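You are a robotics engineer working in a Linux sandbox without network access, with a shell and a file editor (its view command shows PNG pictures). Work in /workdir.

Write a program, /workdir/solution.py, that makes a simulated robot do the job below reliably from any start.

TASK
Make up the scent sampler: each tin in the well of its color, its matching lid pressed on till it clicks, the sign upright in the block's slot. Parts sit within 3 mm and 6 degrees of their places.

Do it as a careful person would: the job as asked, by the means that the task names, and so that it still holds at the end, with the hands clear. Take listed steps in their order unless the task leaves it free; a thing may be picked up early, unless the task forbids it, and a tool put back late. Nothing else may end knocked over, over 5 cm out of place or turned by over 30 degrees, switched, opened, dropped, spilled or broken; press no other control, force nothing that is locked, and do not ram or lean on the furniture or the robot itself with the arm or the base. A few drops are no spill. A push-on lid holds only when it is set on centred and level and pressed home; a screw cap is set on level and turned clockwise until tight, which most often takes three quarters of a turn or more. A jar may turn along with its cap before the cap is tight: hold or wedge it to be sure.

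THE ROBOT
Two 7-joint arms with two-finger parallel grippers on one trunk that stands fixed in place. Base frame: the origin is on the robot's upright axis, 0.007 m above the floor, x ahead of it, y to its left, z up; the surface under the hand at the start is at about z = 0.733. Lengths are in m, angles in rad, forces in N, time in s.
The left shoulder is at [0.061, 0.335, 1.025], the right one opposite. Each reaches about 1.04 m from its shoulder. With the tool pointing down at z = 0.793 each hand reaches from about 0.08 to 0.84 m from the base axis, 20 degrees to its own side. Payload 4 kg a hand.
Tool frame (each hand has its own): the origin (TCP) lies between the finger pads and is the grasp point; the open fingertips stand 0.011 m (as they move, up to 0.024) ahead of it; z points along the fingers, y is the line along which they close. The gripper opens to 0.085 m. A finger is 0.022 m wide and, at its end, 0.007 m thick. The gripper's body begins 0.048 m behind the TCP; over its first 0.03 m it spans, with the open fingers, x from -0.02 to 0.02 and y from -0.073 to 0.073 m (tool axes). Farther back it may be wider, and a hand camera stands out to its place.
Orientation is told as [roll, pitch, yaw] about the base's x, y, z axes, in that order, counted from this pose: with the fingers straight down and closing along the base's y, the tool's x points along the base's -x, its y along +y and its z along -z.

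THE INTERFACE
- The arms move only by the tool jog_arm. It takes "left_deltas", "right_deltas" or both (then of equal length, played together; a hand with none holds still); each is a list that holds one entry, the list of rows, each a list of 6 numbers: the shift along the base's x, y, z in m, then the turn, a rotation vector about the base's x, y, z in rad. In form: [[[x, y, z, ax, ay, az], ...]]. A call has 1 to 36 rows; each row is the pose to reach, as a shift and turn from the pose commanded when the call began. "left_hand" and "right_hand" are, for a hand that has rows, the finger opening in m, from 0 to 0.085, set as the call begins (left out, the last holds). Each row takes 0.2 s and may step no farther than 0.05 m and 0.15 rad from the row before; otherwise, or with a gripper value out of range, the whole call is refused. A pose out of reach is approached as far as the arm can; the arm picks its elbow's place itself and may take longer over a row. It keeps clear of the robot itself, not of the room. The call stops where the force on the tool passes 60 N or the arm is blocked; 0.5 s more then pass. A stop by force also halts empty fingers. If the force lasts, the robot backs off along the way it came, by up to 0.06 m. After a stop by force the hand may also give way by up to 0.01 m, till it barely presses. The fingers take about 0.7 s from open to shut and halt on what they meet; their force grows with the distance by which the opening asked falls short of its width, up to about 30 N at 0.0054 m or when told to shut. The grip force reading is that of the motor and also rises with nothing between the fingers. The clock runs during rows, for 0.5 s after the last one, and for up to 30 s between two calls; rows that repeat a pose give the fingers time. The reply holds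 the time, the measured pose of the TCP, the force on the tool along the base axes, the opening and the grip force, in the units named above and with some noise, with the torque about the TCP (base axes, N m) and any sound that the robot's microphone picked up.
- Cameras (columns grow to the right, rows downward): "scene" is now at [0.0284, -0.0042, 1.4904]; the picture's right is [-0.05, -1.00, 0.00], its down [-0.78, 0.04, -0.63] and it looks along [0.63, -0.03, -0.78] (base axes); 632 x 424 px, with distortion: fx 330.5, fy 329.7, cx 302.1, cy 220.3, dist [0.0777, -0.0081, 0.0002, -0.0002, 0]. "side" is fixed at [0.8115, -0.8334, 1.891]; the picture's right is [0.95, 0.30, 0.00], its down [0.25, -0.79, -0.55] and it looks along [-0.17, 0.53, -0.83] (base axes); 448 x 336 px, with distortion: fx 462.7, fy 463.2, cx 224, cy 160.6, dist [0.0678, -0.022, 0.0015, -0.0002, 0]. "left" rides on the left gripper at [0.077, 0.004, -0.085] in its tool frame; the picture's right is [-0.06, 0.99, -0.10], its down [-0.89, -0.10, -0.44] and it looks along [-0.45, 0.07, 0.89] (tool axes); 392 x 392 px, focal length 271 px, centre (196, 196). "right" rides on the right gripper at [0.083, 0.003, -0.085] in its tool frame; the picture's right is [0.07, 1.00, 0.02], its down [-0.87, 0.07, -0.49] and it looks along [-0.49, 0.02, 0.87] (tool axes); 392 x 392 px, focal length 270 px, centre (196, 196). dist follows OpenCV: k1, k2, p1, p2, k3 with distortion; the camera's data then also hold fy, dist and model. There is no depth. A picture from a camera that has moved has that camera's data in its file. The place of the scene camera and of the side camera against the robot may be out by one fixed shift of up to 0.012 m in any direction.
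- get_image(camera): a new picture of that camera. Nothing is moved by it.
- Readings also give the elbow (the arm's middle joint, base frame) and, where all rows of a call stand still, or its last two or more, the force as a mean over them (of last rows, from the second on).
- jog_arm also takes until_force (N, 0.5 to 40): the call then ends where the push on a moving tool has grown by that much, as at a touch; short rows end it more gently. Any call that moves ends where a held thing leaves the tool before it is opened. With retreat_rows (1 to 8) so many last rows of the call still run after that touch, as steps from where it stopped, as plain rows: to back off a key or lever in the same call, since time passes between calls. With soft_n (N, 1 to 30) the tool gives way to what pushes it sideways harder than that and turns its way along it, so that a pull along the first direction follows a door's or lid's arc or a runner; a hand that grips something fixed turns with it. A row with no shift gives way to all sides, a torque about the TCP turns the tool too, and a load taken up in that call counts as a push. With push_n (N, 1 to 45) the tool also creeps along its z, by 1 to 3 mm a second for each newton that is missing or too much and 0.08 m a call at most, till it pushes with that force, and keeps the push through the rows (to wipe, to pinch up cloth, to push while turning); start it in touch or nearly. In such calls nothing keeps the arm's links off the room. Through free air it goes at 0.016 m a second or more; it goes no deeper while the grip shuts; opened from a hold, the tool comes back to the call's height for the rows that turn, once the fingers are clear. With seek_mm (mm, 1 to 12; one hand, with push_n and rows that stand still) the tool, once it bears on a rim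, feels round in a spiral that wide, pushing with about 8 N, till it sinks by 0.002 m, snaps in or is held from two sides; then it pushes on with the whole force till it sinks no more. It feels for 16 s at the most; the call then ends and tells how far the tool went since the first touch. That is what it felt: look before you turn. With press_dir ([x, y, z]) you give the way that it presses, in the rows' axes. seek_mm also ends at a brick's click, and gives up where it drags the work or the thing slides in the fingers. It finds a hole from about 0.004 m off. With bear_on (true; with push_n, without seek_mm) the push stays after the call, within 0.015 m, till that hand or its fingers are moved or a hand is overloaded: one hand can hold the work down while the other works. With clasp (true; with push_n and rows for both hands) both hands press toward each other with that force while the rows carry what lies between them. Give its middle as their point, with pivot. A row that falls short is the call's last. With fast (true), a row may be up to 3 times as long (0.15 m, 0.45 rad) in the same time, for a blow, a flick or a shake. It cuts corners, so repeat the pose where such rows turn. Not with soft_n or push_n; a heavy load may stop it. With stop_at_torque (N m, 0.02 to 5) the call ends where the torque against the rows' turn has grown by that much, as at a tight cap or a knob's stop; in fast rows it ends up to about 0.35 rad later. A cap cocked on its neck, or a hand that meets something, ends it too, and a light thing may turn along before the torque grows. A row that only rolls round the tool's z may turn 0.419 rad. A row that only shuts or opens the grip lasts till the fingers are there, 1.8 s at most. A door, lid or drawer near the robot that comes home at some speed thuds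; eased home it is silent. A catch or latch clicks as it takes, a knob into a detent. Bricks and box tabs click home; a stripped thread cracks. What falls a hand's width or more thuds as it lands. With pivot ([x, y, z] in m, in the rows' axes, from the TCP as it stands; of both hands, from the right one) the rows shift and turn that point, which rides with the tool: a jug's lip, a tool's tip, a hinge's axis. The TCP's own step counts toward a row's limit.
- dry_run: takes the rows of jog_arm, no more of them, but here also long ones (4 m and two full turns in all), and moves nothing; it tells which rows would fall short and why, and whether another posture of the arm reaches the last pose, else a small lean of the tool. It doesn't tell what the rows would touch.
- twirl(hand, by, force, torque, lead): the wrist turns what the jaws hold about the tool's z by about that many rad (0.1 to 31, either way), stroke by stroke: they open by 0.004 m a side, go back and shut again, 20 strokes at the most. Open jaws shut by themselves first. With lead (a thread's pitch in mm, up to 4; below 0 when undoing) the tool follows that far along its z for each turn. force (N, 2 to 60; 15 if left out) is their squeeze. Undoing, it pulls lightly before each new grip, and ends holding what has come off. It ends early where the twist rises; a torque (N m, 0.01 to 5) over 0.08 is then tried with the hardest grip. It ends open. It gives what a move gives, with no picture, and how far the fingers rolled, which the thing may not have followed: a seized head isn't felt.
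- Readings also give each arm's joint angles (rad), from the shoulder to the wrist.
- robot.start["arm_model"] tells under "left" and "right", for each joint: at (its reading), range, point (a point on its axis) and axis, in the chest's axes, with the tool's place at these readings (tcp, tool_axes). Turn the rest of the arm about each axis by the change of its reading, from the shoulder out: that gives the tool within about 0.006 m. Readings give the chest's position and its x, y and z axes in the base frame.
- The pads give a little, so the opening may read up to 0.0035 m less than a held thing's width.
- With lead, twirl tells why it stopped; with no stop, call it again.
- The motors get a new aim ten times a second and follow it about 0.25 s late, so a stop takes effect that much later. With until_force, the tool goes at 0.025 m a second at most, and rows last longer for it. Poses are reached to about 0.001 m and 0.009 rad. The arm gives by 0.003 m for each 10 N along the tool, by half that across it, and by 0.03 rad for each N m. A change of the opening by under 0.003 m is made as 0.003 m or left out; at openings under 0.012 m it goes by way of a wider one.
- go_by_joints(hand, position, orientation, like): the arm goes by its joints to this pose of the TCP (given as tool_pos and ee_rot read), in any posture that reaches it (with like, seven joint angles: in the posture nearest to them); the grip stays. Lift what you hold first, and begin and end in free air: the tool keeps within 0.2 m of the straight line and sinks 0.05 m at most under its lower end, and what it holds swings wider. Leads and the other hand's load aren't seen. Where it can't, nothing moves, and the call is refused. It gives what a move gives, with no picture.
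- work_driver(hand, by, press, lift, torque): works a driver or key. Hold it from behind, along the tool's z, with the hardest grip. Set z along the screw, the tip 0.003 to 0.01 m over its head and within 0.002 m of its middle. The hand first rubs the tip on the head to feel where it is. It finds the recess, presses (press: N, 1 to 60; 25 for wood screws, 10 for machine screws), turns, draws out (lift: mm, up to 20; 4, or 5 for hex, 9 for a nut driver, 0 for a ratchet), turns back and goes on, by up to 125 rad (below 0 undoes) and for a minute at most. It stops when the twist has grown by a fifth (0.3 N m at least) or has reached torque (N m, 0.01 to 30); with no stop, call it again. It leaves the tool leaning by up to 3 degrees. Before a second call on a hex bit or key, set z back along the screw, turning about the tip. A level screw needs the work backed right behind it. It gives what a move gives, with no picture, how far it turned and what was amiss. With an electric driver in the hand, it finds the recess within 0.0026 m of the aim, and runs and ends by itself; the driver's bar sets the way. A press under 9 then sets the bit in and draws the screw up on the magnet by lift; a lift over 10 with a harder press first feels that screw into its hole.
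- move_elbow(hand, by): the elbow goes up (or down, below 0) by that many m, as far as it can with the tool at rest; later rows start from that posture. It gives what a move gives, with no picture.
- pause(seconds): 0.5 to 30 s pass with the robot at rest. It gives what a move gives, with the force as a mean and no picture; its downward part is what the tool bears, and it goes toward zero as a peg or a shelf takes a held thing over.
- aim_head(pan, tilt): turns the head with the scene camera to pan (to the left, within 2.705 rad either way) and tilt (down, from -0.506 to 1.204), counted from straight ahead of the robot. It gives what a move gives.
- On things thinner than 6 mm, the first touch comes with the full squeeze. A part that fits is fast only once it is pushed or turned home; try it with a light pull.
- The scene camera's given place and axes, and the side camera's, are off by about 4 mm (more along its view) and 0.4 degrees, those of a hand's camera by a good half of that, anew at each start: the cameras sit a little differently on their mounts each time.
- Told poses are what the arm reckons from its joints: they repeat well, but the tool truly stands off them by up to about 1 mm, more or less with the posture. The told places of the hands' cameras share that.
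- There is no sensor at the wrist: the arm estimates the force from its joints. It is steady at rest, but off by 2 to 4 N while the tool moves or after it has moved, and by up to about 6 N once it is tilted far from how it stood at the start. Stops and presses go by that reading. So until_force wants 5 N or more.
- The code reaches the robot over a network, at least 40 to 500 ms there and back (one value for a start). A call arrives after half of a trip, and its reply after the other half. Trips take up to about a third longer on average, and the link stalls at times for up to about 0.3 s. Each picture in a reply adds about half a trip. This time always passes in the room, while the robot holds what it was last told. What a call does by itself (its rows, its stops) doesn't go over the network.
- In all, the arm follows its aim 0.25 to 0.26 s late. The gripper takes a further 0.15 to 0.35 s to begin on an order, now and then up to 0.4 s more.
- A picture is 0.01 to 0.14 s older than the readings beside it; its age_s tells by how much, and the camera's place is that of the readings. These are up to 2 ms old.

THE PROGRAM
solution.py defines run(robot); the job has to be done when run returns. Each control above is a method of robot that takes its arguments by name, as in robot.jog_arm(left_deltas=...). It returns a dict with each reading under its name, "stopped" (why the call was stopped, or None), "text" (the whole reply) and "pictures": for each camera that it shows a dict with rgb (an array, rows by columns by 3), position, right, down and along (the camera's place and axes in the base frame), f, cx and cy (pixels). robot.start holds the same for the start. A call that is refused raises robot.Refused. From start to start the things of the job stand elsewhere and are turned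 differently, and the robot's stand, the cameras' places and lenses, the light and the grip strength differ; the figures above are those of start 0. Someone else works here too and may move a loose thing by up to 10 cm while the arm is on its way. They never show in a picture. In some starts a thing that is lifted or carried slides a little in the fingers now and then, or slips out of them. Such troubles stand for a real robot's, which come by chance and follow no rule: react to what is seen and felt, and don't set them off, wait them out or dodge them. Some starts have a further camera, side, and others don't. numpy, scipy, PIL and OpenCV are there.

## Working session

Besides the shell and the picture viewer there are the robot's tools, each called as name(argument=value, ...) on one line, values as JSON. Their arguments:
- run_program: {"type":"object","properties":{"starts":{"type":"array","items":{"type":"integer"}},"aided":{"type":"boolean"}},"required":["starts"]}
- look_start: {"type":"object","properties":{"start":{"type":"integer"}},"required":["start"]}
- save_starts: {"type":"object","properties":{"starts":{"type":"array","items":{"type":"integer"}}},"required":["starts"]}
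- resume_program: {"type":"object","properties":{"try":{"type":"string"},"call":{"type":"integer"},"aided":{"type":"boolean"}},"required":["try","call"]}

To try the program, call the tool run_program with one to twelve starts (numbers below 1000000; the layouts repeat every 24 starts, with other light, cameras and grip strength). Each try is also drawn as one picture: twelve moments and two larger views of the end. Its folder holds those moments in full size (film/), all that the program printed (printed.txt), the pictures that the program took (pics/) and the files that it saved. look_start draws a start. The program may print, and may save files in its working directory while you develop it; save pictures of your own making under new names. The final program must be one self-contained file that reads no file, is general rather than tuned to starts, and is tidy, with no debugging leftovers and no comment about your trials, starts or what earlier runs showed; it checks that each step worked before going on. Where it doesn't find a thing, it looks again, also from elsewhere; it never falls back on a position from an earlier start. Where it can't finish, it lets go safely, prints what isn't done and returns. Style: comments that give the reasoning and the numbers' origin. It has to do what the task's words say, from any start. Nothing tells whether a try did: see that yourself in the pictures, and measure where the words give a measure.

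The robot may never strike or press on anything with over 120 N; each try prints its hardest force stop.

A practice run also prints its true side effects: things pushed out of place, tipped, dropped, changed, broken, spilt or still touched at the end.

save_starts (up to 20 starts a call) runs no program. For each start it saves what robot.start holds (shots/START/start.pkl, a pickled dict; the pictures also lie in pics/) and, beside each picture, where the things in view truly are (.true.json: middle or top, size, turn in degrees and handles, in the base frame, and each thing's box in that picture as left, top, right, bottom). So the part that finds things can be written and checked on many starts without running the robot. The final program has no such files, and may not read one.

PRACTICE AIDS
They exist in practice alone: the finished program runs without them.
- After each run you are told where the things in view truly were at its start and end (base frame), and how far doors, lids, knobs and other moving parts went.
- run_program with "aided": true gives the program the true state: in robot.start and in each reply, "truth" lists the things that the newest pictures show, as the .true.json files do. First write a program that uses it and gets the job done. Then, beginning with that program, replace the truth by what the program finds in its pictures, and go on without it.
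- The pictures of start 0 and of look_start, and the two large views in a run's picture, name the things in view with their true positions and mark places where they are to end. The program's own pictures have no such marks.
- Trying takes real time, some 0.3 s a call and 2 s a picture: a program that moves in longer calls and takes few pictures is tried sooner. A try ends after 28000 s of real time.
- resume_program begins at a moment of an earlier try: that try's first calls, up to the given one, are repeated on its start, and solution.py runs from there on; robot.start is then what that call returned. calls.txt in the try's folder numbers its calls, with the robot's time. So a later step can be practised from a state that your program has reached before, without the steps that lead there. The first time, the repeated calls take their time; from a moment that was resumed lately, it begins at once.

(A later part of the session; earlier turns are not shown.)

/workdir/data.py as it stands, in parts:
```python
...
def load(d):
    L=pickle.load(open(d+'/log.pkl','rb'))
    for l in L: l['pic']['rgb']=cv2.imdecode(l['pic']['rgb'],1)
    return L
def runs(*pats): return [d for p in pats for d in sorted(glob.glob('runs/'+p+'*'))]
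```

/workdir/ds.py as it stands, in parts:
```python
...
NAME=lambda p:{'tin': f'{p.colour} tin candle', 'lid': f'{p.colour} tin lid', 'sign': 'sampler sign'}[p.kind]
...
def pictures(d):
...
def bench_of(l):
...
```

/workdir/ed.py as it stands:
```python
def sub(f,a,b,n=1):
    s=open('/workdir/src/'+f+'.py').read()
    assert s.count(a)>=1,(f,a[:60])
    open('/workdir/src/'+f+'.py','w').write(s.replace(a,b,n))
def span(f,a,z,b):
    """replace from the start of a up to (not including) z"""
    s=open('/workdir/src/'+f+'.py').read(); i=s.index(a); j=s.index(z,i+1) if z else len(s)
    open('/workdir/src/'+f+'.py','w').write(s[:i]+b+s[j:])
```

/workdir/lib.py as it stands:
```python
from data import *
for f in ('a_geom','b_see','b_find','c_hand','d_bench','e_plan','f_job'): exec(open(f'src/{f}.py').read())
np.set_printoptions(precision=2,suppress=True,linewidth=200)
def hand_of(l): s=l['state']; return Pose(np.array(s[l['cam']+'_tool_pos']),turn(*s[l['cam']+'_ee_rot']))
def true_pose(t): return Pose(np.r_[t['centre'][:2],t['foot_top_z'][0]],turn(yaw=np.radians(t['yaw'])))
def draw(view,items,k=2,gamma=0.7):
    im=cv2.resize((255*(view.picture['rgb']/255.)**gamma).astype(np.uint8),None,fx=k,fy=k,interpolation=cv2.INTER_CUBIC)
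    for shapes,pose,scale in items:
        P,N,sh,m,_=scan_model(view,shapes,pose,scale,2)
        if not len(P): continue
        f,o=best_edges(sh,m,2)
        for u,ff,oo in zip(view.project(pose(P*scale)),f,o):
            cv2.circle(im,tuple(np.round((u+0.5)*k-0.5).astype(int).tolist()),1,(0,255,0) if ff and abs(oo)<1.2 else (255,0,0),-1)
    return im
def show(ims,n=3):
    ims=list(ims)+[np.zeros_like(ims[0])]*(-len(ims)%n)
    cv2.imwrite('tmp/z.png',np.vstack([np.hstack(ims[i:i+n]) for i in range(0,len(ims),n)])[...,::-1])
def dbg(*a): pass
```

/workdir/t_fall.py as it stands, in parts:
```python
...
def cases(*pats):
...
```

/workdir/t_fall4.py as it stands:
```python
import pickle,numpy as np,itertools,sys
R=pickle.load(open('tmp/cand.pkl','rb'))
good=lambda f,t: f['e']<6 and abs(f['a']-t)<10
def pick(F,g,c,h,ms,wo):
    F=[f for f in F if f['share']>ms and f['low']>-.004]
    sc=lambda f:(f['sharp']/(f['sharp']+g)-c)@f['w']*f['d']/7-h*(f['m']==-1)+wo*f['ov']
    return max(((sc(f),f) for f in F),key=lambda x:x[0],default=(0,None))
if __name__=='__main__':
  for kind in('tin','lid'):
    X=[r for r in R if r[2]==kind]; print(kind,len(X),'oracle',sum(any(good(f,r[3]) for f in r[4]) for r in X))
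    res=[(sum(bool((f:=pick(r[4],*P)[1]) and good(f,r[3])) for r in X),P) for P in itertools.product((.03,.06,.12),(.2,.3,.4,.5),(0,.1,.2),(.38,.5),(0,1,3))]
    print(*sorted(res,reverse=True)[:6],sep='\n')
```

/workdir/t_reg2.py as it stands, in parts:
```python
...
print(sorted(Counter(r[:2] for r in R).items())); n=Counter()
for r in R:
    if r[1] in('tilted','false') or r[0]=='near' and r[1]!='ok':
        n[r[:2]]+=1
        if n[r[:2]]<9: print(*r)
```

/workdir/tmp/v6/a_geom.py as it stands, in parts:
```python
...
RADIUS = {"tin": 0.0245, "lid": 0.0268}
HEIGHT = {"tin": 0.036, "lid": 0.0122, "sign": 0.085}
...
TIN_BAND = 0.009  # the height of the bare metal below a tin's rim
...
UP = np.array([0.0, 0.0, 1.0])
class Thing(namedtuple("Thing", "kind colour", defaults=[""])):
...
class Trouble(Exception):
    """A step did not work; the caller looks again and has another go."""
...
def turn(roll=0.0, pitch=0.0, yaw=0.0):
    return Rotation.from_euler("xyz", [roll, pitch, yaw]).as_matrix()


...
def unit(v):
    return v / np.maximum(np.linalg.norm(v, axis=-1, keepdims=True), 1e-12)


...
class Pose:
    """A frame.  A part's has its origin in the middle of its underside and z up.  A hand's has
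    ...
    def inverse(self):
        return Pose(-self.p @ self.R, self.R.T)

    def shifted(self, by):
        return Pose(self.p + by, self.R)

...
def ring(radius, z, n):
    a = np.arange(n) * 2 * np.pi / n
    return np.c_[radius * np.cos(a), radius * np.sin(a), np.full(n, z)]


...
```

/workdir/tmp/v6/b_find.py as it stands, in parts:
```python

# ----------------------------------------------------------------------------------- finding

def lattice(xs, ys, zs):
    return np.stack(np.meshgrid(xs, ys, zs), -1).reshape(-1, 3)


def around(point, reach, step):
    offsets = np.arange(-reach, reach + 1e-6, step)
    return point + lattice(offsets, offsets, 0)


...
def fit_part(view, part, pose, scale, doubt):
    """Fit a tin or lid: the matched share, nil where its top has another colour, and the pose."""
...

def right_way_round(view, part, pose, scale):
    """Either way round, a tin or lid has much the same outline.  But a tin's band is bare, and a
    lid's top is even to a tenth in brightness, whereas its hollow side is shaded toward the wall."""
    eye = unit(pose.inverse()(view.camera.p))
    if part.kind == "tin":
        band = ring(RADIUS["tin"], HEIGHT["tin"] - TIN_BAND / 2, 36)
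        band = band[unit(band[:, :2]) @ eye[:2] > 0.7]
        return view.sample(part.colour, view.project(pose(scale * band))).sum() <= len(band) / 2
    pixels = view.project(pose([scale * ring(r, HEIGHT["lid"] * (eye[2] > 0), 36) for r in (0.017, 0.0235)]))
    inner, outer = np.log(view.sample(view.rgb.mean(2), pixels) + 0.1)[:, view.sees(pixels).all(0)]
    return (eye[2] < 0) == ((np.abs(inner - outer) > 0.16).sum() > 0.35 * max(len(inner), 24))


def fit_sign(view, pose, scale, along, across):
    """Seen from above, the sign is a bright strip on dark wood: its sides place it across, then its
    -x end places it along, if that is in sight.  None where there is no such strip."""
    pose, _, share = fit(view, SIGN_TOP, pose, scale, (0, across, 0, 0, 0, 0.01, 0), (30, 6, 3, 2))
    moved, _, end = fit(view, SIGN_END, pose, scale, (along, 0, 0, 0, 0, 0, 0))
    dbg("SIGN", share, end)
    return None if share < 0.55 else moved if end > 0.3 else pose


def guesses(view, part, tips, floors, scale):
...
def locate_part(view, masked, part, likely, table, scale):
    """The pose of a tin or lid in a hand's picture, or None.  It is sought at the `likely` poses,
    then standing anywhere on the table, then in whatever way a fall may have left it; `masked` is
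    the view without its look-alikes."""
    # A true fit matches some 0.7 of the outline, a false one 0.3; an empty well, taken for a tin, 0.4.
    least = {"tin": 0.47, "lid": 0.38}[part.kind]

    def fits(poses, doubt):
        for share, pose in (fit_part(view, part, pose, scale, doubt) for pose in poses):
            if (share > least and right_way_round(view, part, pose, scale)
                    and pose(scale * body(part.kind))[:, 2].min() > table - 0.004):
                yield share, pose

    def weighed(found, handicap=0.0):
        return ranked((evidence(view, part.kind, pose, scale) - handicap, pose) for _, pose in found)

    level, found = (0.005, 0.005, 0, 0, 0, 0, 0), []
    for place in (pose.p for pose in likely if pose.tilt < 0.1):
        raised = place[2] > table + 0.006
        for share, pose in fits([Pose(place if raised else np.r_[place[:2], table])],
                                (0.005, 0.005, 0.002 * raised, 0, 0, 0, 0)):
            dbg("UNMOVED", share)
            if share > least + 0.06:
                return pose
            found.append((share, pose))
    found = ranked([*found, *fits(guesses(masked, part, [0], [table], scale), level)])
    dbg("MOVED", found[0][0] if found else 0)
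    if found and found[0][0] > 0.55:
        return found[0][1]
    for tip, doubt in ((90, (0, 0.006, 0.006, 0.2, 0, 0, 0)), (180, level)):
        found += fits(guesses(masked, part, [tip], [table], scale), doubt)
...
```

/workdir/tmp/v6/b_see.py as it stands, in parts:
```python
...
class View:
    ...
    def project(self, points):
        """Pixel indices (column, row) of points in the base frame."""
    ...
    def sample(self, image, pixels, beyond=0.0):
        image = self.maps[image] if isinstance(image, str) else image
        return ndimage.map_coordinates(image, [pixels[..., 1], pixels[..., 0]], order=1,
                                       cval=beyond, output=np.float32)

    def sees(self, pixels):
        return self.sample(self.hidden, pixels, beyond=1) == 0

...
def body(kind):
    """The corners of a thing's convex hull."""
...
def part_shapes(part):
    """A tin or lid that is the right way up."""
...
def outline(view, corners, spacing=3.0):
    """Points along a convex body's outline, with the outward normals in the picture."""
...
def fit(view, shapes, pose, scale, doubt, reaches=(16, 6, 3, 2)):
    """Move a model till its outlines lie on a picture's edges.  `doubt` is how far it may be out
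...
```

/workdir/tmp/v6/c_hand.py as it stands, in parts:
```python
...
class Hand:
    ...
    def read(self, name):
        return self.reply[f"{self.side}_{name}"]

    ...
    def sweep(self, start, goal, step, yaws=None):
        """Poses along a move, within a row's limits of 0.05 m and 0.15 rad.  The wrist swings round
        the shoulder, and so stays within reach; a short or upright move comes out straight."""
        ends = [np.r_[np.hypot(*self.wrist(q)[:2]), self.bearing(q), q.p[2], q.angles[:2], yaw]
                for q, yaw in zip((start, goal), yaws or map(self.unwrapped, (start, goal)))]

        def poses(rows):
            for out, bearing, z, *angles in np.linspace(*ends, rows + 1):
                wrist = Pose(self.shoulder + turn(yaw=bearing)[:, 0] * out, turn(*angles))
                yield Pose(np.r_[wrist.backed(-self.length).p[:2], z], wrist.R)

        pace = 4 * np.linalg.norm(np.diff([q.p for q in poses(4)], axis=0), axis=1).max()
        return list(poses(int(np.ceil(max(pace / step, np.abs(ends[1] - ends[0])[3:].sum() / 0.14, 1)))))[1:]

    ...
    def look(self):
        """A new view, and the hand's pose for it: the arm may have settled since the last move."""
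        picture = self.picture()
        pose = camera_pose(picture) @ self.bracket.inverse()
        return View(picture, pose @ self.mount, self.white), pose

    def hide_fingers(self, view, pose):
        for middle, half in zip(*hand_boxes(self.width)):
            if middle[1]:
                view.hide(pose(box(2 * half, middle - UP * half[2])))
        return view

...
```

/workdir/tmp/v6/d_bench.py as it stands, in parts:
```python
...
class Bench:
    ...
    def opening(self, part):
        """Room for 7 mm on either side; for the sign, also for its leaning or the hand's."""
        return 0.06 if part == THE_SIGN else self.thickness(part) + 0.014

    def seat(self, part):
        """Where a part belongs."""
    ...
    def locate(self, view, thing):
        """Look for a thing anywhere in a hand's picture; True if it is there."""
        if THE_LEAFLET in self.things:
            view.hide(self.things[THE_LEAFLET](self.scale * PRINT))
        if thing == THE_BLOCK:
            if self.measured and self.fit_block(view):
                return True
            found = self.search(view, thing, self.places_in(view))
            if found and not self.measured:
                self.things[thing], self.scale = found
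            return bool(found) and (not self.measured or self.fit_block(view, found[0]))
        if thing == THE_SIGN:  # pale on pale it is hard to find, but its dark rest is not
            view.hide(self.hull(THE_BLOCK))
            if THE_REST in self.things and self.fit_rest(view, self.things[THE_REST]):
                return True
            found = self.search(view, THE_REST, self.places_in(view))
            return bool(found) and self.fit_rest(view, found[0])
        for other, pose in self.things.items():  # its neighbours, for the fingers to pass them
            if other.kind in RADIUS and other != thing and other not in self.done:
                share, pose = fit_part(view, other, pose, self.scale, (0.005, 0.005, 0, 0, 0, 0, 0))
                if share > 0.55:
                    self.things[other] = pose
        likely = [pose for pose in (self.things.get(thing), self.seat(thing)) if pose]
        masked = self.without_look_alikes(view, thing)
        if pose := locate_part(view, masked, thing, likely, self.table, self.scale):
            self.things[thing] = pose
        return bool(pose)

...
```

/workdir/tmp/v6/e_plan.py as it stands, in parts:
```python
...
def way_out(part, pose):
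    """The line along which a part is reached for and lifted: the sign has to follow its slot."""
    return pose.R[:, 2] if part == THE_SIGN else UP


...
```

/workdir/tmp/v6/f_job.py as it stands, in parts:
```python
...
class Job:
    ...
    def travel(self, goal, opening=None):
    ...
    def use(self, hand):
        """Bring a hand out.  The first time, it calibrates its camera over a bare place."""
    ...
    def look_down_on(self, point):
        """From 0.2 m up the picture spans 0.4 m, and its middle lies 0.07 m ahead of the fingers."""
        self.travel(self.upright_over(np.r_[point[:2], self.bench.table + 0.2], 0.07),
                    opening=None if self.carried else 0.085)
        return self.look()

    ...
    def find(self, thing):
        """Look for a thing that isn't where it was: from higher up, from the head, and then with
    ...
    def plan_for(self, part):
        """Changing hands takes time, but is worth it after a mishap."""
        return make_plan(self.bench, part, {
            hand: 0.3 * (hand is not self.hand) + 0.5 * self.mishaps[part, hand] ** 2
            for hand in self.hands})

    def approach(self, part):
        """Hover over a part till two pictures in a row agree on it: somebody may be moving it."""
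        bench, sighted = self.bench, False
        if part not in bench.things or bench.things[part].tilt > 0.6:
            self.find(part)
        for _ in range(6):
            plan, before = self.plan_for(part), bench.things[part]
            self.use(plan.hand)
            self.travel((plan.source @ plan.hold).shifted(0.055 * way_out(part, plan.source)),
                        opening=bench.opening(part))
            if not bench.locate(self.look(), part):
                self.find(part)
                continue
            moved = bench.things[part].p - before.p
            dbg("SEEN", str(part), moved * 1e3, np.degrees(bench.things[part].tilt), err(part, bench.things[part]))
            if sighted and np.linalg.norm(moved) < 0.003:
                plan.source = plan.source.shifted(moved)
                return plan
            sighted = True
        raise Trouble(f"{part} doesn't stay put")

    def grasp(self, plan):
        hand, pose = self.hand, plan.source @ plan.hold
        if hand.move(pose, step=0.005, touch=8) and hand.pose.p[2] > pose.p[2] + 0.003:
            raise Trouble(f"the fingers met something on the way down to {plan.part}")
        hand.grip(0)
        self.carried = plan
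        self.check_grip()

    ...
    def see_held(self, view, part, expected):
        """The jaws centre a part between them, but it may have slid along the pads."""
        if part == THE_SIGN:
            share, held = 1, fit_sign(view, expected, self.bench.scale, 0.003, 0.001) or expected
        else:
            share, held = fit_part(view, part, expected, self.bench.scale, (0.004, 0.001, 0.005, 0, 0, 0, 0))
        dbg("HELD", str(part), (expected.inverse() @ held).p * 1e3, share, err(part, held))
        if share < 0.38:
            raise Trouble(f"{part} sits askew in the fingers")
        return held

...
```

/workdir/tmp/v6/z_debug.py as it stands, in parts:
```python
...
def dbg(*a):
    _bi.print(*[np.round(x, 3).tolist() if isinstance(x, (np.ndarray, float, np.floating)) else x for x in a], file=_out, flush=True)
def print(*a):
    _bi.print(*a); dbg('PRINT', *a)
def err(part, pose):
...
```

View /workdir/tmp/z.png

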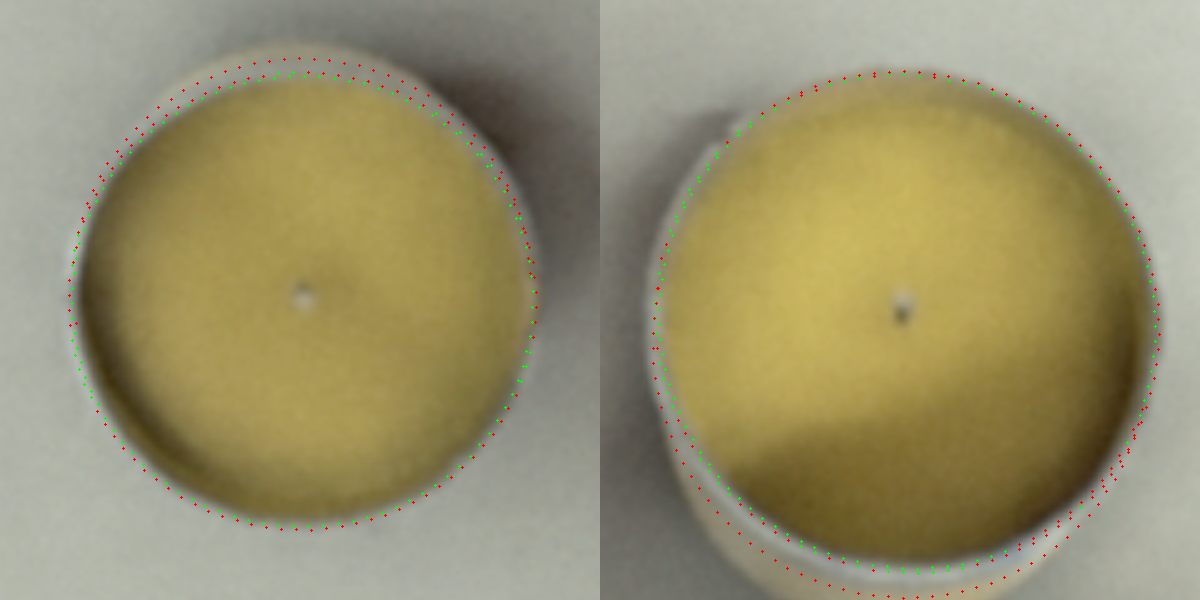

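```bash
cd /workdir && cat data.py | head -30; ls -d runs/*/log.pkl | cut -c6-8 | uniq -c | tr '\n' ' '; cat t_fall7.py | head -50
```

```text
import pickle,glob,cv2,numpy as np
def load(d):
    L=pickle.load(open(d+'/log.pkl','rb'))
    for l in L: l['pic']['rgb']=cv2.imdecode(l['pic']['rgb'],1)
    return L
def runs(*pats): return [d for p in pats for d in sorted(glob.glob('runs/'+p+'*'))]
      1 003       1 004       1 005       2 006       7 007      10 008       4 009       8 010       4 011      12 012       1 013       1 014       1 015       1 016       1 017      12 018       1 019       6 021       8 022 from t_fall import *
from t_fall4 import R,good,pick
C=[c for c in cases('02')]; ims=[]; P=(.1,.4,.1,0,1)
for k,tag,kind,tilt,F in R:
    if tag[9:] not in sys.argv[1:] or kind!='tin': continue
    s,f=pick([x for x in F if good(x,tilt)],*P)
    _,p,t,b,mk=C[k]; v=mk(); q=f and Pose(*f['q'])
    im=draw(v,[(creases(kind,q.inverse()(v.camera.p)/b.scale),q,b.scale)] if q else [],k=3)
    u=v.project(np.array(t['centre']))*3; im=cv2.getRectSubPix(im,(360,360),tuple(map(float,u))); ims.append(im)
    print(tag,s,f and (f['share'],f['e'],f['a']),[(round(x['share'],2),round(x['e'])) for x in F if x['m']==90])
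show(ims,4)
```

```bash
cd /workdir && cat t_fall.py | head -40; cat > t_sh.py <<'E'
# per-shape shares + wick contrast for true upright parts and look-alikes
import sys,lib,pickle
from ds import *
from multiprocessing import Pool
def wick(v,q,s):
    out=[]
    eye=q.inverse()(v.camera.p)/s
    pts=lattice(np.linspace(-.004,.004,13),np.linspace(-.004,.004,13),0.032)
    px=v.project(q(s*pts)); rgb=np.stack([v.sample(v.rgb[...,c],px) for c in range(3)],1)
    if not v.sees(px).all(): return np.nan
    return np.linalg.norm(np.log(rgb+.1)-np.median(np.log(rgb+.1),0),axis=1).max()
def one(d):
    out=[]; rng=np.random.default_rng(0)
    if not os.path.exists(d+'/log.pkl'): return out
    for i,l,h,pose,mk in pictures(d):
        if 'sampler block' not in l['T'] or 'sight_seat' in l['tag'] or i>90: continue
        v=h.hide_fingers(mk(),pose); b=bench_of(l); tag=d[5:]+f':{i}'
        for p in [p for p in b.things if p.kind in RADIUS]:
            t=l['T'][NAME(p)]; tp=b.things[p]; cs=[]
            mate=Thing('lid' if p.kind=='tin' else 'tin',p.colour)
            if NAME(p) in l['fresh'] and not (p.kind=='tin' and mate in b.things and np.linalg.norm(b.things[mate].p-tp.p)<.06):
                if t['tilt']<3: cs.append(('true',tp))
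                elif t['tilt']>177: cs.append(('flip',tp))
            if np.linalg.norm(tp.p-b.seat(p).p)>.07: cs.append(('seat',b.seat(p)))
            for c,q0 in cs:
                vis=v.sees(v.project(q0(b.scale*body(p.kind)))).mean()*(v.camera.inverse()(q0.p)[2]>0)
                near=np.linalg.norm((q0.p-pose.p)[:2])<.04
                if not(near and vis>.6 or vis>.95 and 'look_down' in l['tag']): continue
                sh,q=fit_part(v,p,q0.shifted(np.r_[rng.normal(size=2)*.002,0]),b.scale,(0.005,0.005,0.002*(q0.p[2]>b.table+.006),0,0,0,0))
                S=part_shapes(p); main=S[:1] if p.kind=='tin' else S[-1:]
                m=fit(v,main,q,b.scale,(1e-5,0,0,0,0,0,0),(2,))[2]
                out.append((p.kind,c,near,tag,p.colour,sh,m,wick(v,q,b.scale),bool(right_way_round(v,p,q,b.scale)),np.linalg.norm(q.p-q0.p)*1e3))
    return out
if __name__=='__main__':
    R=sum(Pool(2).map(one,runs(*sys.argv[1:]),1),[]); pickle.dump(R,open('tmp/sh.pkl','wb'))
    for k,c,n in product(RADIUS,('true','flip','seat'),(True,False)):
        X=np.array([r[5:] for r in R if r[:3]==(k,c,n)],float)
        if len(X): print(k,c,n,len(X),'rwr',X[:,3].mean().round(3),*[f'\n   {nm} {np.nanpercentile(X[:,j],[0,1,5,50,95,99,100])}' for j,nm in enumerate(('share','main','wick'))])
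E
OMP_NUM_THREADS=1 timeout 570 python3 t_sh.py 010 011 012 018 021 022
```

```text
# cases: hand pictures with a tilted/raised tin or lid well in view
import sys
from ds import *
def cases(*pats):
    for d in runs(*pats):
        if not os.path.exists(d+'/log.pkl'): continue
        prev=[]
        for i,l,h,pose,mk in pictures(d):
            if 'sampler block' not in l['T'] or 'sight_seat' in l['tag']: continue
            b=bench_of(l); cam=pose@h.mount
            for p in [p for p in b.things if p.kind in RADIUS]:
                t=l['T'][NAME(p)]
                if NAME(p) not in l['fresh'] or t['tilt']<8: continue
                c=cam.inverse()(t['centre'])
                if c[2]<0 or np.abs(c[:2]/c[2]).max()>0.56: continue
                key=(p,np.r_[t['centre'],cam.p,cam.R[:,2]*.1])
                if any(k[0]==p and np.abs(k[1]-key[1]).max()<.012 for k in prev): continue
                prev.append(key)
                yield d[5:]+f':{i}',p,t,b,(lambda h=h,mk=mk,pose=pose,w=dict(l['state']): (setattr(h,'reply',w),h.hide_fingers(mk(),pose))[1])
def crop(v,t,im=None,k=1):
    u=v.project(np.array(t['centre']))*k; r=k*271*.045/v.camera.inverse()(t['centre'])[2]
    im=(255*np.clip(v.rgb/1.2,0,1)**.7).astype(np.uint8) if im is None else im
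    return cv2.warpAffine(im,np.array([[70/r,0,70-u[0]*70/r],[0,70/r,70-u[1]*70/r]]),(140,140),flags=cv2.INTER_AREA)
if __name__=='__main__':
    ims=[]
    C=[c for c in cases('021') if c[1].kind==sys.argv[1]]; print(len(C))
    for tag,p,t,b,mk in C[::int(sys.argv[2])]:
        im=crop(mk(),t); cv2.putText(im,f"{tag[9:]} {t['tilt']}",(1,10),0,.38,(255,0,0)); ims.append(im)
    show(ims,11)
tin true True 818 rwr 0.999 
   share [0.   0.47 0.59 0.82 0.9  0.91 0.93] 
   main [0.35 0.54 0.63 0.99 1.   1.   1.  ] 
   wick [0.22 0.46 0.66 1.27 2.42 2.9  3.42]
tin true False 290 rwr 0.997 
   share [0.   0.33 0.51 0.7  0.86 0.89 0.92] 
   main [0.   0.36 0.65 0.9  1.   1.   1.  ] 
   wick [0.07 0.14 0.22 0.68 1.44 1.76 1.98]
tin flip True 4 rwr 1.0 
   share [0.13 0.13 0.14 0.21 0.28 0.29 0.29] 
   main [0.28 0.28 0.31 0.53 0.65 0.65 0.66] 
   wick [0.04 0.04 0.05 0.06 0.09 0.1  0.1 ]
tin flip False 2 rwr 1.0 
   share [0.24 0.24 0.24 0.24 0.24 0.24 0.24] 
   main [0.55 0.55 0.55 0.59 0.63 0.63 0.63] 
   wick [0.05 0.05 0.05 0.05 0.05 0.05 0.05]
tin seat True 68 rwr 1.0 
   share [0.   0.   0.   0.19 0.3  0.35 0.37] 
   main [0.   0.   0.02 0.34 0.54 0.68 0.86] 
   wick [0.03 0.04 0.04 0.07 0.67 1.68 2.27]
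tin seat False 356 rwr 0.989 
   share [0.   0.   0.   0.16 0.28 0.36 0.47] 
   main [0.   0.   0.   0.35 0.54 0.74 0.89] 
   wick [0.03 0.03 0.04 0.08 2.14 2.43 2.59]
lid true True 671 rwr 1.0 
   share [0.44 0.49 0.52 0.67 0.78 0.81 0.85] 
   main [0.39 0.52 0.61 0.94 1.   1.   1.  ] 
   wick [0.02 0.03 0.04 0.09 0.18 0.32 0.82]
lid true False 197 rwr 0.995 
   share [0.   0.28 0.43 0.67 0.87 0.91 0.91] 
   main [0.13 0.61 0.71 1.   1.   1.   1.  ] 
   wick [0.02 0.03 0.03 0.14 0.88 1.86 1.91]
lid flip True 6 rwr 0.0 
   share [0.39 0.39 0.4  0.43 0.53 0.53 0.53] 
   main [0.72 0.73 0.75 0.93 0.99 0.99 0.99] 
   wick [0.07 0.07 0.08 0.63 1.46 1.57 1.6 ]
lid flip False 1 rwr 0.0 
   share [0.54 0.54 0.54 0.54 0.54 0.54 0.54] 
   main [0.82 0.82 0.82 0.82 0.82 0.82 0.82] 
   wick [0.2 0.2 0.2 0.2 0.2 0.2 0.2]
lid seat True 353 rwr 0.034 
   share [0.   0.   0.15 0.26 0.4  0.44 0.47] 
   main [0.   0.   0.   0.29 0.45 0.49 0.53] 
   wick [0.05 0.08 0.09 0.67 1.69 2.11 2.76]
lid seat False 516 rwr 0.229 
   share [0.   0.   0.   0.24 0.47 0.52 0.56] 
   main [0.   0.   0.   0.26 0.59 0.65 0.71] 
   wick [0.06 0.06 0.09 0.39 2.04 2.51 3.19]
```

```bash
cd /workdir && cat ed.py && cat > tmp/e1.py <<'E'
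from ed import *
span('b_find','def right_way_round','def fit_sign','''def right_way_round(view, part, pose, scale):
    """Either way round, a tin or lid has much the same outline.  But a lid's top is even to a tenth
    in brightness, whereas its hollow side is shaded toward the wall.  From the side, a tin shows a
    bare band at its mouth; from the end, a wick, which stands out far more than the picture's grain."""
    eye = unit(pose.inverse()(view.camera.p))
    near, shade = HEIGHT[part.kind] * (eye[2] > 0), np.log(view.rgb + 0.1)
    if part.kind == "lid":
        pixels = view.project(pose([scale * ring(radius, near, 36) for radius in (0.017, 0.0235)]))
        inner, outer = view.sample(shade.mean(2), pixels)[:, view.sees(pixels).all(0)]
        return (eye[2] < 0) == ((np.abs(inner - outer) > 0.16).sum() > 0.35 * max(len(inner), 24))
    if abs(eye[2]) < 0.6:
        band = ring(RADIUS["tin"], HEIGHT["tin"] - TIN_BAND / 2, 36)
        band = band[unit(band[:, :2]) @ eye[:2] > 0.7]
        return view.sample(part.colour, view.project(pose(scale * band))).mean() < 0.5
    pixels = view.project(pose(scale * around(UP * near, 0.008, 0.001))).reshape(17, 17, 2)
    patch = np.dstack([view.sample(shade[..., c], pixels) for c in range(3)])
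    wick = np.linalg.norm(patch - ndimage.median_filter(patch, (7, 7, 1)), axis=2).max()
    dbg("WICK", wick)
    return (eye[2] > 0) == (wick > 0.2)


''')
sub('b_find','''    # A true fit matches some 0.7 of the outline, a false one 0.3; an empty well, taken for a tin, 0.4.
    least = {"tin": 0.47, "lid": 0.38}[part.kind]

    def fits''','''    def fits''')
sub('b_find','if (share > least and','if (share > FAIR_FIT and')
sub('b_find','if share > least + 0.06:','if share > FAIR_FIT + 0.06:')
sub('b_find','''# ----------------------------------------------------------------------------------- finding

''','''# ----------------------------------------------------------------------------------- finding

FAIR_FIT = 0.38  # a true fit of a tin or lid matches 0.45 to 0.9 of its outline, a false one about 0.2


''')
sub('f_job','if share < 0.38:','if share < FAIR_FIT:')
sub('c_hand','pace = 4 * np.linalg.norm(np.diff([q.p for q in poses(4)], axis=0), axis=1).max()','pace = 16 * np.linalg.norm(np.diff([q.p for q in poses(16)], axis=0), axis=1).max()')
sub('d_bench','''        likely = [pose for pose in (self.things.get(thing), self.seat(thing)) if pose]
''','''        likely = [pose for pose in (self.things.get(thing), self.seat(thing)) if pose]
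        if thing.kind == "lid":  # it may have slid off its tin, and lean on that from the block
            likely += [self.seat(thing) @ Pose(turn(yaw=yaw) @ (0.027, 0, 0.001), turn(0, 0.57, yaw))
                       for yaw in np.radians(np.arange(0, 360, 20))]
''')
E
PYTHONPATH=. python3 tmp/e1.py && python3 - <<'E'
import re
s=open('t_sh.py').read()
a=s.index('def wick'); b=s.index('def one')
s=s[:a]+'''def wick(v,q,s):
    log=[]; lib.dbg=lambda *a: log.append(a); right_way_round(v,Thing('tin','blue'),q,s); return log[0][1] if log else np.nan
'''+s[b:]
s+='''
    for r in R:
        if r[1]=='true' and (r[5]<.44 or not r[8]) or r[1]!='true' and r[5]>.38 and r[8]: print(r[:5],np.array(r[5:],float))
'''
open('t_sh.py','w').write(s)
E
OMP_NUM_THREADS=1 timeout 570 python3 t_sh.py 010 011 012 018 021 022 | grep -v main
```

```text
def sub(f,a,b,n=1):
    s=open('/workdir/src/'+f+'.py').read()
    assert s.count(a)>=1,(f,a[:60])
    open('/workdir/src/'+f+'.py','w').write(s.replace(a,b,n))
def span(f,a,z,b):
    """replace from the start of a up to (not including) z"""
    s=open('/workdir/src/'+f+'.py').read(); i=s.index(a); j=s.index(z,i+1) if z else len(s)
    open('/workdir/src/'+f+'.py','w').write(s[:i]+b+s[j:])
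tin true True 818 rwr 1.0 
   share [0.   0.47 0.59 0.82 0.9  0.91 0.93] 
   wick [0.21 0.38 0.57 1.11 2.31 2.7  3.33]
tin true False 290 rwr 0.945 
   share [0.   0.33 0.51 0.7  0.86 0.89 0.92] 
   wick [0.05 0.12 0.19 0.62 1.4  1.81 2.01]
tin flip True 4 rwr 0.0 
   share [0.13 0.13 0.14 0.21 0.28 0.29 0.29] 
   wick [0.04 0.04 0.05 0.05 0.1  0.1  0.1 ]
tin flip False 2 rwr 0.0 
   share [0.24 0.24 0.24 0.24 0.24 0.24 0.24] 
   wick [0.04 0.04 0.04 0.04 0.04 0.04 0.04]
tin seat True 68 rwr 0.162 
   share [0.   0.   0.   0.19 0.3  0.35 0.37] 
   wick [0.05 0.05 0.06 0.11 1.02 1.37 1.71]
tin seat False 356 rwr 0.517 
   share [0.   0.   0.   0.16 0.28 0.36 0.47] 
   wick [0.05 0.06 0.08 0.2  1.12 1.35 1.61]
lid true True 671 rwr 1.0 
   share [0.44 0.49 0.52 0.67 0.78 0.81 0.85] 
   wick [0.03 0.06 0.1  0.66 1.95 2.69 3.16]
lid true False 197 rwr 0.995 
   share [0.   0.28 0.43 0.67 0.87 0.91 0.91] 
   wick [0.02 0.03 0.04 0.27 0.74 1.36 1.92]
lid flip True 6 rwr 0.0 
   share [0.39 0.39 0.4  0.43 0.53 0.53 0.53] 
   wick [0.12 0.14 0.24 0.75 1.35 1.45 1.48]
lid flip False 1 rwr 0.0 
   share [0.54 0.54 0.54 0.54 0.54 0.54 0.54] 
   wick [0.74 0.74 0.74 0.74 0.74 0.74 0.74]
lid seat True 353 rwr 0.028 
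   share [0.   0.   0.15 0.26 0.4  0.44 0.47] 
   wick [0.11 0.32 0.47 1.24 2.22 2.68 2.85]
lid seat False 516 rwr 0.24 
   share [0.   0.   0.   0.24 0.47 0.52 0.56] 
   wick [0.04 0.07 0.16 0.73 1.38 1.8  2.35]
('lid', 'seat', np.False_, '010_start28:76', 'blue') [0.49 0.46 0.27 1.   5.79]
('tin', 'seat', np.False_, '010_start40:2', 'yellow') [ 0.43  0.61  0.48  1.   11.96]
('tin', 'true', np.False_, '010_start40:19', 'purple') [0.39 0.47 1.39 1.   0.66]
('tin', 'true', np.False_, '010_start40:19', 'green') [0.   0.   0.05 0.   7.77]
('tin', 'true', np.False_, '010_start40:19', 'yellow') [ 0.    0.    0.45  1.   15.19]
('lid', 'true', np.False_, '012_start29:2', 'pink') [0.   0.74 0.14 1.   1.1 ]
('tin', 'seat', np.False_, '018_start40:2', 'yellow') [ 0.47  0.89  0.24  1.   12.12]
('lid', 'seat', np.False_, '021_start71:28', 'purple') [0.49 0.58 0.36 1.   4.26]
('tin', 'true', np.False_, '021_start71:36', 'pink') [0.62 0.64 0.17 0.   2.65]
('tin', 'true', np.False_, '021_start71:47', 'pink') [0.62 0.8  0.07 0.   1.47]
('tin', 'true', np.False_, '021_start71:58', 'pink') [0.6  0.65 0.18 0.   2.45]
('tin', 'true', np.False_, '021_start71:69', 'pink') [0.61 0.63 0.2  0.   2.6 ]
('tin', 'true', np.False_, '021_start78:57', 'pink') [0.37 0.66 0.31 1.   1.41]
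('lid', 'true', np.False_, '021_start92:68', 'yellow') [0.28 0.61  nan 1.   3.57]
('lid', 'true', np.False_, '021_start92:68', 'blue') [0.44 0.98 0.26 1.   1.43]
('lid', 'true', np.False_, '021_start92:71', 'green') [0.32 0.7   nan 1.   2.14]
('lid', 'true', np.False_, '021_start92:71', 'yellow') [0.41 0.79 0.52 1.   3.56]
('tin', 'true', np.True_, '021_start92:72', 'blue') [0.41 0.49 0.35 1.   1.56]
('tin', 'true', np.True_, '021_start92:73', 'blue') [0.   0.35 0.21 1.   1.17]
('lid', 'true', np.False_, '021_start92:87', 'purple') [0.38 0.7  1.17 1.   1.42]
('lid', 'true', np.False_, '021_start92:88', 'yellow') [0.29 0.66  nan 1.   3.3 ]
('lid', 'true', np.False_, '021_start92:88', 'pink') [0.23 0.54  nan 1.   2.25]
('tin', 'true', np.False_, '022_start58:40', 'pink') [0.54 1.   0.12 0.   1.04]
('tin', 'true', np.False_, '022_start58:51', 'pink') [0.53 1.   0.19 0.   1.26]
('tin', 'true', np.False_, '022_start58:57', 'pink') [0.51 0.97 0.18 0.   1.48]
('lid', 'true', np.False_, '022_start58:57', 'yellow') [0.42 0.98 0.07 1.   0.43]
('lid', 'true', np.False_, '022_start58:63', 'yellow') [0.42 0.98 0.1  1.   0.47]
('tin', 'true', np.True_, '022_start58:83', 'blue') [0.44 0.57 1.12 1.   1.4 ]
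('tin', 'true', np.True_, '022_start58:84', 'blue') [0.43 0.54 0.24 1.   1.88]
('tin', 'true', np.False_, '022_start71:38', 'pink') [0.59 0.62 0.15 0.   2.06]
('lid', 'seat', np.False_, '022_start71:42', 'purple') [0.49 0.57 0.36 1.   3.7 ]
('lid', 'seat', np.False_, '022_start71:44', 'purple') [0.5  0.65 0.32 1.   4.25]
('lid', 'seat', np.False_, '022_start71:46', 'green') [0.42 0.62 0.48 1.   3.12]
('lid', 'seat', np.False_, '022_start71:48', 'purple') [0.51 0.55 0.45 1.   3.73]
('lid', 'seat', np.False_, '022_start71:50', 'purple') [0.45 0.53 0.32 1.   2.88]
('tin', 'true', np.False_, '022_start71:52', 'green') [0.79 0.82 0.17 0.   2.42]
('lid', 'seat', np.False_, '022_start71:52', 'purple') [0.48 0.53 0.41 1.   3.03]
('lid', 'seat', np.False_, '022_start71:54', 'purple') [0.46 0.59 0.45 1.   3.87]
('lid', 'seat', np.False_, '022_start71:58', 'purple') [0.54 0.62 0.46 1.   3.96]
('lid', 'seat', np.False_, '022_start71:60', 'purple') [0.5  0.59 0.38 1.   3.32]
('lid', 'seat', np.False_, '022_start71:62', 'purple') [0.54 0.65 0.37 1.   3.98]
('lid', 'seat', np.False_, '022_start71:62', 'green') [0.4  0.58 0.54 1.   3.51]
('lid', 'seat', np.False_, '022_start71:64', 'purple') [0.52 0.6  0.46 1.   3.89]
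('lid', 'seat', np.False_, '022_start71:64', 'green') [0.39 0.59 0.52 1.   3.37]
('lid', 'seat', np.False_, '022_start71:66', 'purple') [0.47 0.54 0.56 1.   3.32]
('lid', 'seat', np.False_, '022_start71:68', 'purple') [0.5  0.57 0.44 1.   3.69]
('lid', 'seat', np.False_, '022_start71:70', 'purple') [0.49 0.53 0.61 1.   3.95]
('lid', 'seat', np.False_, '022_start71:72', 'purple') [0.47 0.53 0.65 1.   3.52]
('lid', 'seat', np.False_, '022_start71:74', 'purple') [0.51 0.51 0.35 1.   2.4 ]
('lid', 'seat', np.False_, '022_start71:76', 'purple') [0.5  0.61 0.48 1.   2.96]
('tin', 'true', np.False_, '022_start71:78', 'green') [0.84 0.81 0.14 0.   2.54]
('lid', 'seat', np.False_, '022_start71:78', 'purple') [0.46 0.6  0.45 1.   3.38]
('lid', 'seat', np.False_, '022_start71:80', 'purple') [0.49 0.59 0.34 1.   3.23]
('lid', 'seat', np.False_, '022_start71:82', 'purple') [0.46 0.57 0.44 1.   3.19]
('lid', 'seat', np.False_, '022_start71:84', 'purple') [0.45 0.59 0.47 1.   2.87]
('lid', 'seat', np.False_, '022_start71:86', 'purple') [0.49 0.58 0.35 1.   4.26]
('lid', 'seat', np.False_, '022_start71:88', 'purple') [0.52 0.55 0.36 1.   4.25]
('lid', 'seat', np.False_, '022_start71:88', 'green') [0.41 0.55 0.34 1.   3.79]
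('lid', 'seat', np.False_, '022_start71:90', 'purple') [0.51 0.58 0.37 1.   3.62]
('lid', 'seat', np.False_, '022_start72:30', 'purple') [0.47 0.49 0.53 1.   4.01]
('tin', 'true', np.False_, '022_start72:60', 'pink') [0.59 0.98 0.1  0.   2.77]
('tin', 'true', np.False_, '022_start72:64', 'pink') [0.42 0.72 0.18 0.   1.26]
('lid', 'true', np.False_, '022_start72:64', 'pink') [0.43 1.   0.06 1.   1.82]
('tin', 'true', np.False_, '022_start72:71', 'pink') [0.57 0.97 0.15 0.   3.09]
('tin', 'true', np.False_, '022_start72:75', 'pink') [0.42 0.75 0.28 1.   1.14]
('tin', 'true', np.False_, '022_start72:82', 'pink') [0.58 0.98 0.13 0.   2.58]
('tin', 'true', np.True_, '022_start76:85', 'pink') [0.36 0.54 1.23 1.   1.61]
('tin', 'true', np.False_, '022_start85:47', 'green') [0.   0.12  nan 1.   3.43]
('lid', 'true', np.False_, '022_start85:85', 'green') [0.31 0.13  nan 0.   5.41]
('tin', 'true', np.False_, '022_start92:76', 'pink') [0.54 0.83 0.18 0.   3.68]
('lid', 'true', np.False_, '022_start92:82', 'pink') [0.43 0.92  nan 1.   4.56]
```

```bash
cd /workdir && cat > tmp/e1.py <<'E'
from ed import *
span('b_find','def right_way_round','def fit_sign','''def shows_wick(view, pose, middle):
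    """Whether a speck stands out of the grain in the middle of a face; from afar it is fainter."""
    pixels = view.project(pose(around(middle, 0.008, 0.001))).reshape(17, 17, 2)
    patch = np.log(np.dstack([view.sample(view.rgb[..., c], pixels) for c in range(3)]) + 0.1)
    contrast = np.linalg.norm(patch - ndimage.median_filter(patch, (7, 7, 1)), axis=2).max()
    dbg("WICK", contrast * np.linalg.norm(view.camera.p - pose(middle)))
    return contrast * np.linalg.norm(view.camera.p - pose(middle)) > 0.03


def right_way_round(view, part, pose, scale):
    """Either way round, a tin or lid has much the same outline.  But a lid's top is even to a tenth
    in brightness, whereas its hollow side is shaded toward the wall.  A tin's mouth has the wick in
    it, and from the side shows its bare band."""
    eye = unit(pose.inverse()(view.camera.p))
    near = HEIGHT[part.kind] * (eye[2] > 0)
    if part.kind == "lid":
        pixels = view.project(pose([scale * ring(radius, near, 36) for radius in (0.017, 0.0235)]))
        inner, outer = np.log(view.sample(view.rgb.mean(2), pixels) + 0.1)[:, view.sees(pixels).all(0)]
        return (eye[2] < 0) == ((np.abs(inner - outer) > 0.16).sum() > 0.35 * max(len(inner), 24))
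    if abs(eye[2]) > 0.6:
        return (eye[2] > 0) == shows_wick(view, pose, UP * near * scale)
    band = ring(RADIUS["tin"], HEIGHT["tin"] - TIN_BAND / 2, 36)
    band = band[unit(band[:, :2]) @ eye[:2] > 0.7]
    return view.sample(part.colour, view.project(pose(scale * band))).mean() < 0.5


''')
E
PYTHONPATH=. python3 tmp/e1.py && python3 - <<'E'
import re
s=open('t_sh.py').read()
a=s.index('def wick'); b=s.index('def one')
s=s[:a]+'''def wick(v,q,s,k):
    log=[]; lib.dbg=lambda *a: log.append(a); shows_wick(v,q,UP*HEIGHT[k]*s); return log[0][1]*100
'''+s[b:s.index("\n    for r in R:\n        if r[1]=='true'")].replace('wick(v,q,b.scale)','wick(v,q,b.scale,p.kind)')
open('t_sh.py','w').write(s)
E
OMP_NUM_THREADS=1 timeout 570 python3 t_sh.py 010 011 012 018 021 022 | grep -v 'main\|share'; python3 - <<'E'
import pickle,numpy as np
R=pickle.load(open('/workdir/tmp/sh.pkl','rb'))
for k in('tin','lid'):
    print(k,'false',sorted(round(r[7],1).item() for r in R if r[0]==k and r[1]!='true' and r[5]>.38 and r[8]))
print('tin true rejected',[(r[3],round(r[7].item(),1)) for r in R if r[0]=='tin' and r[1]=='true' and r[5]>.38 and not r[8]])
print('lid true near',sorted([(round(r[7].item(),1),r[3]) for r in R if r[0]=='lid' and r[1]=='true' and r[2]])[-12:])
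E
```

```text
tin true True 818 rwr 0.999 
   wick [ 2.99  5.76  9.25 17.5  34.5  43.   50.51]
tin true False 290 rwr 0.99 
   wick [ 1.7   3.03  5.55 18.78 40.12 56.9  74.45]
tin flip True 4 rwr 0.0 
   wick [0.71 0.71 0.73 0.87 1.64 1.74 1.77]
tin flip False 2 rwr 0.0 
   wick [1.13 1.13 1.13 1.14 1.14 1.14 1.14]
tin seat True 68 rwr 0.338 
   wick [ 1.29  1.31  1.49  2.44 13.96 19.9  23.85]
tin seat False 356 rwr 0.747 
   wick [ 1.37  1.5   1.95  5.47 32.58 40.98 46.42]
lid true True 671 rwr 1.0 
   wick [0.37 0.43 0.51 1.04 1.82 2.4  3.3 ]
lid true False 197 rwr 0.995 
   wick [ 0.46  0.6   0.75  1.44  2.92  3.57 38.56]
lid flip True 6 rwr 0.0 
   wick [0.87 0.89 0.96 1.54 3.46 3.79 3.87]
lid flip False 1 rwr 0.0 
   wick [2.69 2.69 2.69 2.69 2.69 2.69 2.69]
lid seat True 353 rwr 0.034 
   wick [ 1.14  1.31  1.72 13.45 31.05 38.41 45.29]
lid seat False 516 rwr 0.229 
   wick [ 1.11  1.27  1.51 16.46 36.01 45.49 62.86]
tin false [4.6, 10.6, 15.0]
lid false [5.8, 6.1, 8.6, 9.7, 11.6, 12.0, 12.1, 12.5, 13.5, 14.6, 15.3, 15.8, 16.0, 16.3, 16.3, 16.7, 17.5, 17.9, 18.5, 18.6, 19.5, 20.4, 22.7, 22.8, 23.5, 24.7, 25.0, 25.7, 26.8, 30.6, 37.6]
tin true rejected [('021_start71:47', 1.8), ('022_start72:60', 2.3)]
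lid true near [(2.1, '018_start65:29'), (2.1, '022_start85:59'), (2.2, '022_start58:88'), (2.3, '012_start63:27'), (2.4, '018_start67:48'), (2.5, '012_start60:29'), (2.6, '012_start59:33'), (2.6, '018_start58:29'), (2.6, '022_start58:87'), (2.7, '021_start78:57'), (2.8, '012_start59:30'), (3.3, '018_start63:49')]
```

```bash
cd /workdir && cat > tmp/e1.py <<'E'
from ed import *
span('b_find','def shows_wick','def fit_sign','''def speck(view, pose, middle):
    """The contrast of a speck in the middle of a face, times its distance, since it fades with that.
    A wick comes to 0.05 or more, the picture's grain to about 0.015."""
    pixels = view.project(pose(around(middle, 0.008, 0.001))).reshape(17, 17, 2)
    patch = np.log(np.dstack([view.sample(view.rgb[..., c], pixels) for c in range(3)]) + 0.1)
    contrast = np.linalg.norm(patch - ndimage.median_filter(patch, (7, 7, 1)), axis=2).max()
    return contrast * np.linalg.norm(view.camera.p - pose(middle))


def right_way_round(view, part, pose, scale):
    """Either way round, tins and lids have much the same outline.  But a lid's top is even to a tenth
    in brightness, whereas its hollow side is shaded toward the wall.  A tin's mouth has the wick in
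    it, and from the side shows its bare band."""
    eye = unit(pose.inverse()(view.camera.p))
    near = HEIGHT[part.kind] * (eye[2] > 0)
    wick = speck(view, pose, UP * near * scale)
    if part.kind == "lid":
        pixels = view.project(pose([scale * ring(radius, near, 36) for radius in (0.017, 0.0235)]))
        inner, outer = np.log(view.sample(view.rgb.mean(2), pixels) + 0.1)[:, view.sees(pixels).all(0)]
        shaded = (np.abs(inner - outer) > 0.16).sum() > 0.35 * max(len(inner), 24)
        return shaded if eye[2] < 0 else not shaded and wick < 0.05
    if abs(eye[2]) > 0.6:
        return (eye[2] > 0) == (wick > 0.025)
    band = ring(RADIUS["tin"], HEIGHT["tin"] - TIN_BAND / 2, 36)
    band = band[unit(band[:, :2]) @ eye[:2] > 0.7]
    return view.sample(part.colour, view.project(pose(scale * band))).mean() < 0.5


''')
span('f_job','    def approach','    def grasp','''    def approach(self, part):
        """Hover over a part till two pictures in a row agree on it: somebody may be moving it.
        One that has fallen over is reached for from the side, but shows better from above."""
        bench, sighted = self.bench, False
        if part not in bench.things:
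            self.find(part)
        for _ in range(6):
            plan, before = self.plan_for(part), bench.things[part]
            hover = (plan.source @ plan.hold).shifted(0.055 * way_out(part, plan.source))
            self.use(plan.hand)
            if not (fallen := before.tilt > 0.7):
                self.travel(hover, opening=bench.opening(part))
            if not bench.locate(self.look_down_on(before.p) if fallen else self.look(), part):
                self.find(part)
                continue
            moved = bench.things[part].p - before.p
            dbg("SEEN", str(part), moved * 1e3, np.degrees(bench.things[part].tilt), err(part, bench.things[part]))
            if sighted and np.linalg.norm(moved) < 0.003:
                if fallen:
                    self.travel(hover, opening=bench.opening(part))
                plan.source = plan.source.shifted(moved)
                return plan
            sighted = True
        raise Trouble(f"{part} doesn't stay put")

''')
E
PYTHONPATH=. python3 tmp/e1.py && cat > t_fall8.py <<'E'
# fallen parts: locate from scratch (stale knowledge), only pictures from above or near
import lib,time
from t_fall import *
from multiprocessing import Pool
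C=list(cases(*sys.argv[1:]))
def one(k):
    tag,p,t,b,mk=C[k]; v=mk(); b.done.discard(p); b.things.pop(p); log=[]; lib.dbg=lambda *a: log.append(a); t0=time.time()
    ok=b.locate(v,p); q=b.things.get(p); dist=np.linalg.norm(v.camera.p-t['centre'])
    e=ok and np.linalg.norm(q(UP*HEIGHT[p.kind]*b.scale/2)-t['centre'])*1e3; a=ok and np.degrees(q.tilt)
    return tag,str(p),t['tilt'],'none' if not ok else 'ok' if e<5 and abs(a-t['tilt'])<12 else f'bad {e:.0f}mm {a:.0f}deg',round(dist,2),time.time()-t0
R=Pool(2).map(one,range(len(C)),1); G={}
for tag,p,tilt,res,d,dt in R: G.setdefault((tag.split(':')[0],p,tilt),[]).append(f"{tag.split(':')[1]}:{res}")
for k,v in G.items(): print(*k,sum(x.endswith('ok') for x in v),'/',len(v),*[x for x in v if not x.endswith('ok')][:8])
print('max time',max(r[-1] for r in R))
E
OMP_NUM_THREADS=1 timeout 575 python3 t_fall8.py 022
```

```text
022_start58 the yellow tin 180 4 / 5 31:bad 11mm 102deg
022_start58 the yellow tin 90 6 / 7 36:none
022_start58 the purple lid 34 2 / 3 82:bad 42mm 90deg
022_start58 the yellow lid 90 2 / 3 94:none
022_start58 the pink lid 33 4 / 5 113:bad 8mm 34deg
022_start66 the pink tin 90 2 / 2
022_start66 the blue tin 67 3 / 3
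022_start71 the purple lid 180 6 / 11 30:none 39:none 40:none 116:none 128:none
022_start71 the yellow lid 31 3 / 3
022_start71 the pink lid 57 5 / 8 120:none 121:none 131:none
022_start72 the yellow lid 36 3 / 4 118:none
022_start76 the purple tin 180 2 / 2
022_start76 the purple tin 90 9 / 11 12:bad 8mm 90deg 23:bad 8mm 90deg
022_start76 the pink tin 90 2 / 2
022_start76 the green lid 46 3 / 3
022_start76 the yellow lid 33 2 / 2
022_start76 the pink lid 31 2 / 2
022_start78 the green lid 29 2 / 2
022_start85 the purple lid 180 2 / 2
022_start85 the purple lid 90 2 / 2
022_start85 the green lid 32 3 / 3
022_start85 the yellow lid 32 8 / 8
022_start85 the pink lid 33 1 / 2 145:bad 8mm 32deg
022_start92 the yellow tin 90 4 / 5 15:none
022_start92 the pink tin 90 2 / 2
022_start92 the purple lid 172 6 / 11 65:none 67:none 71:bad 2mm 142deg 72:bad 2mm 68deg 82:bad 4mm 158deg
022_start92 the purple lid 180 3 / 3
022_start92 the purple lid 90 2 / 2
022_start92 the pink lid 35 2 / 3 113:bad 20mm 55deg
022_start92 the pink lid 36 3 / 3
022_start92 the blue lid 180 2 / 3 126:bad 8mm 175deg
022_start92 the blue lid 90 2 / 2
max time 7.4573869705200195
```

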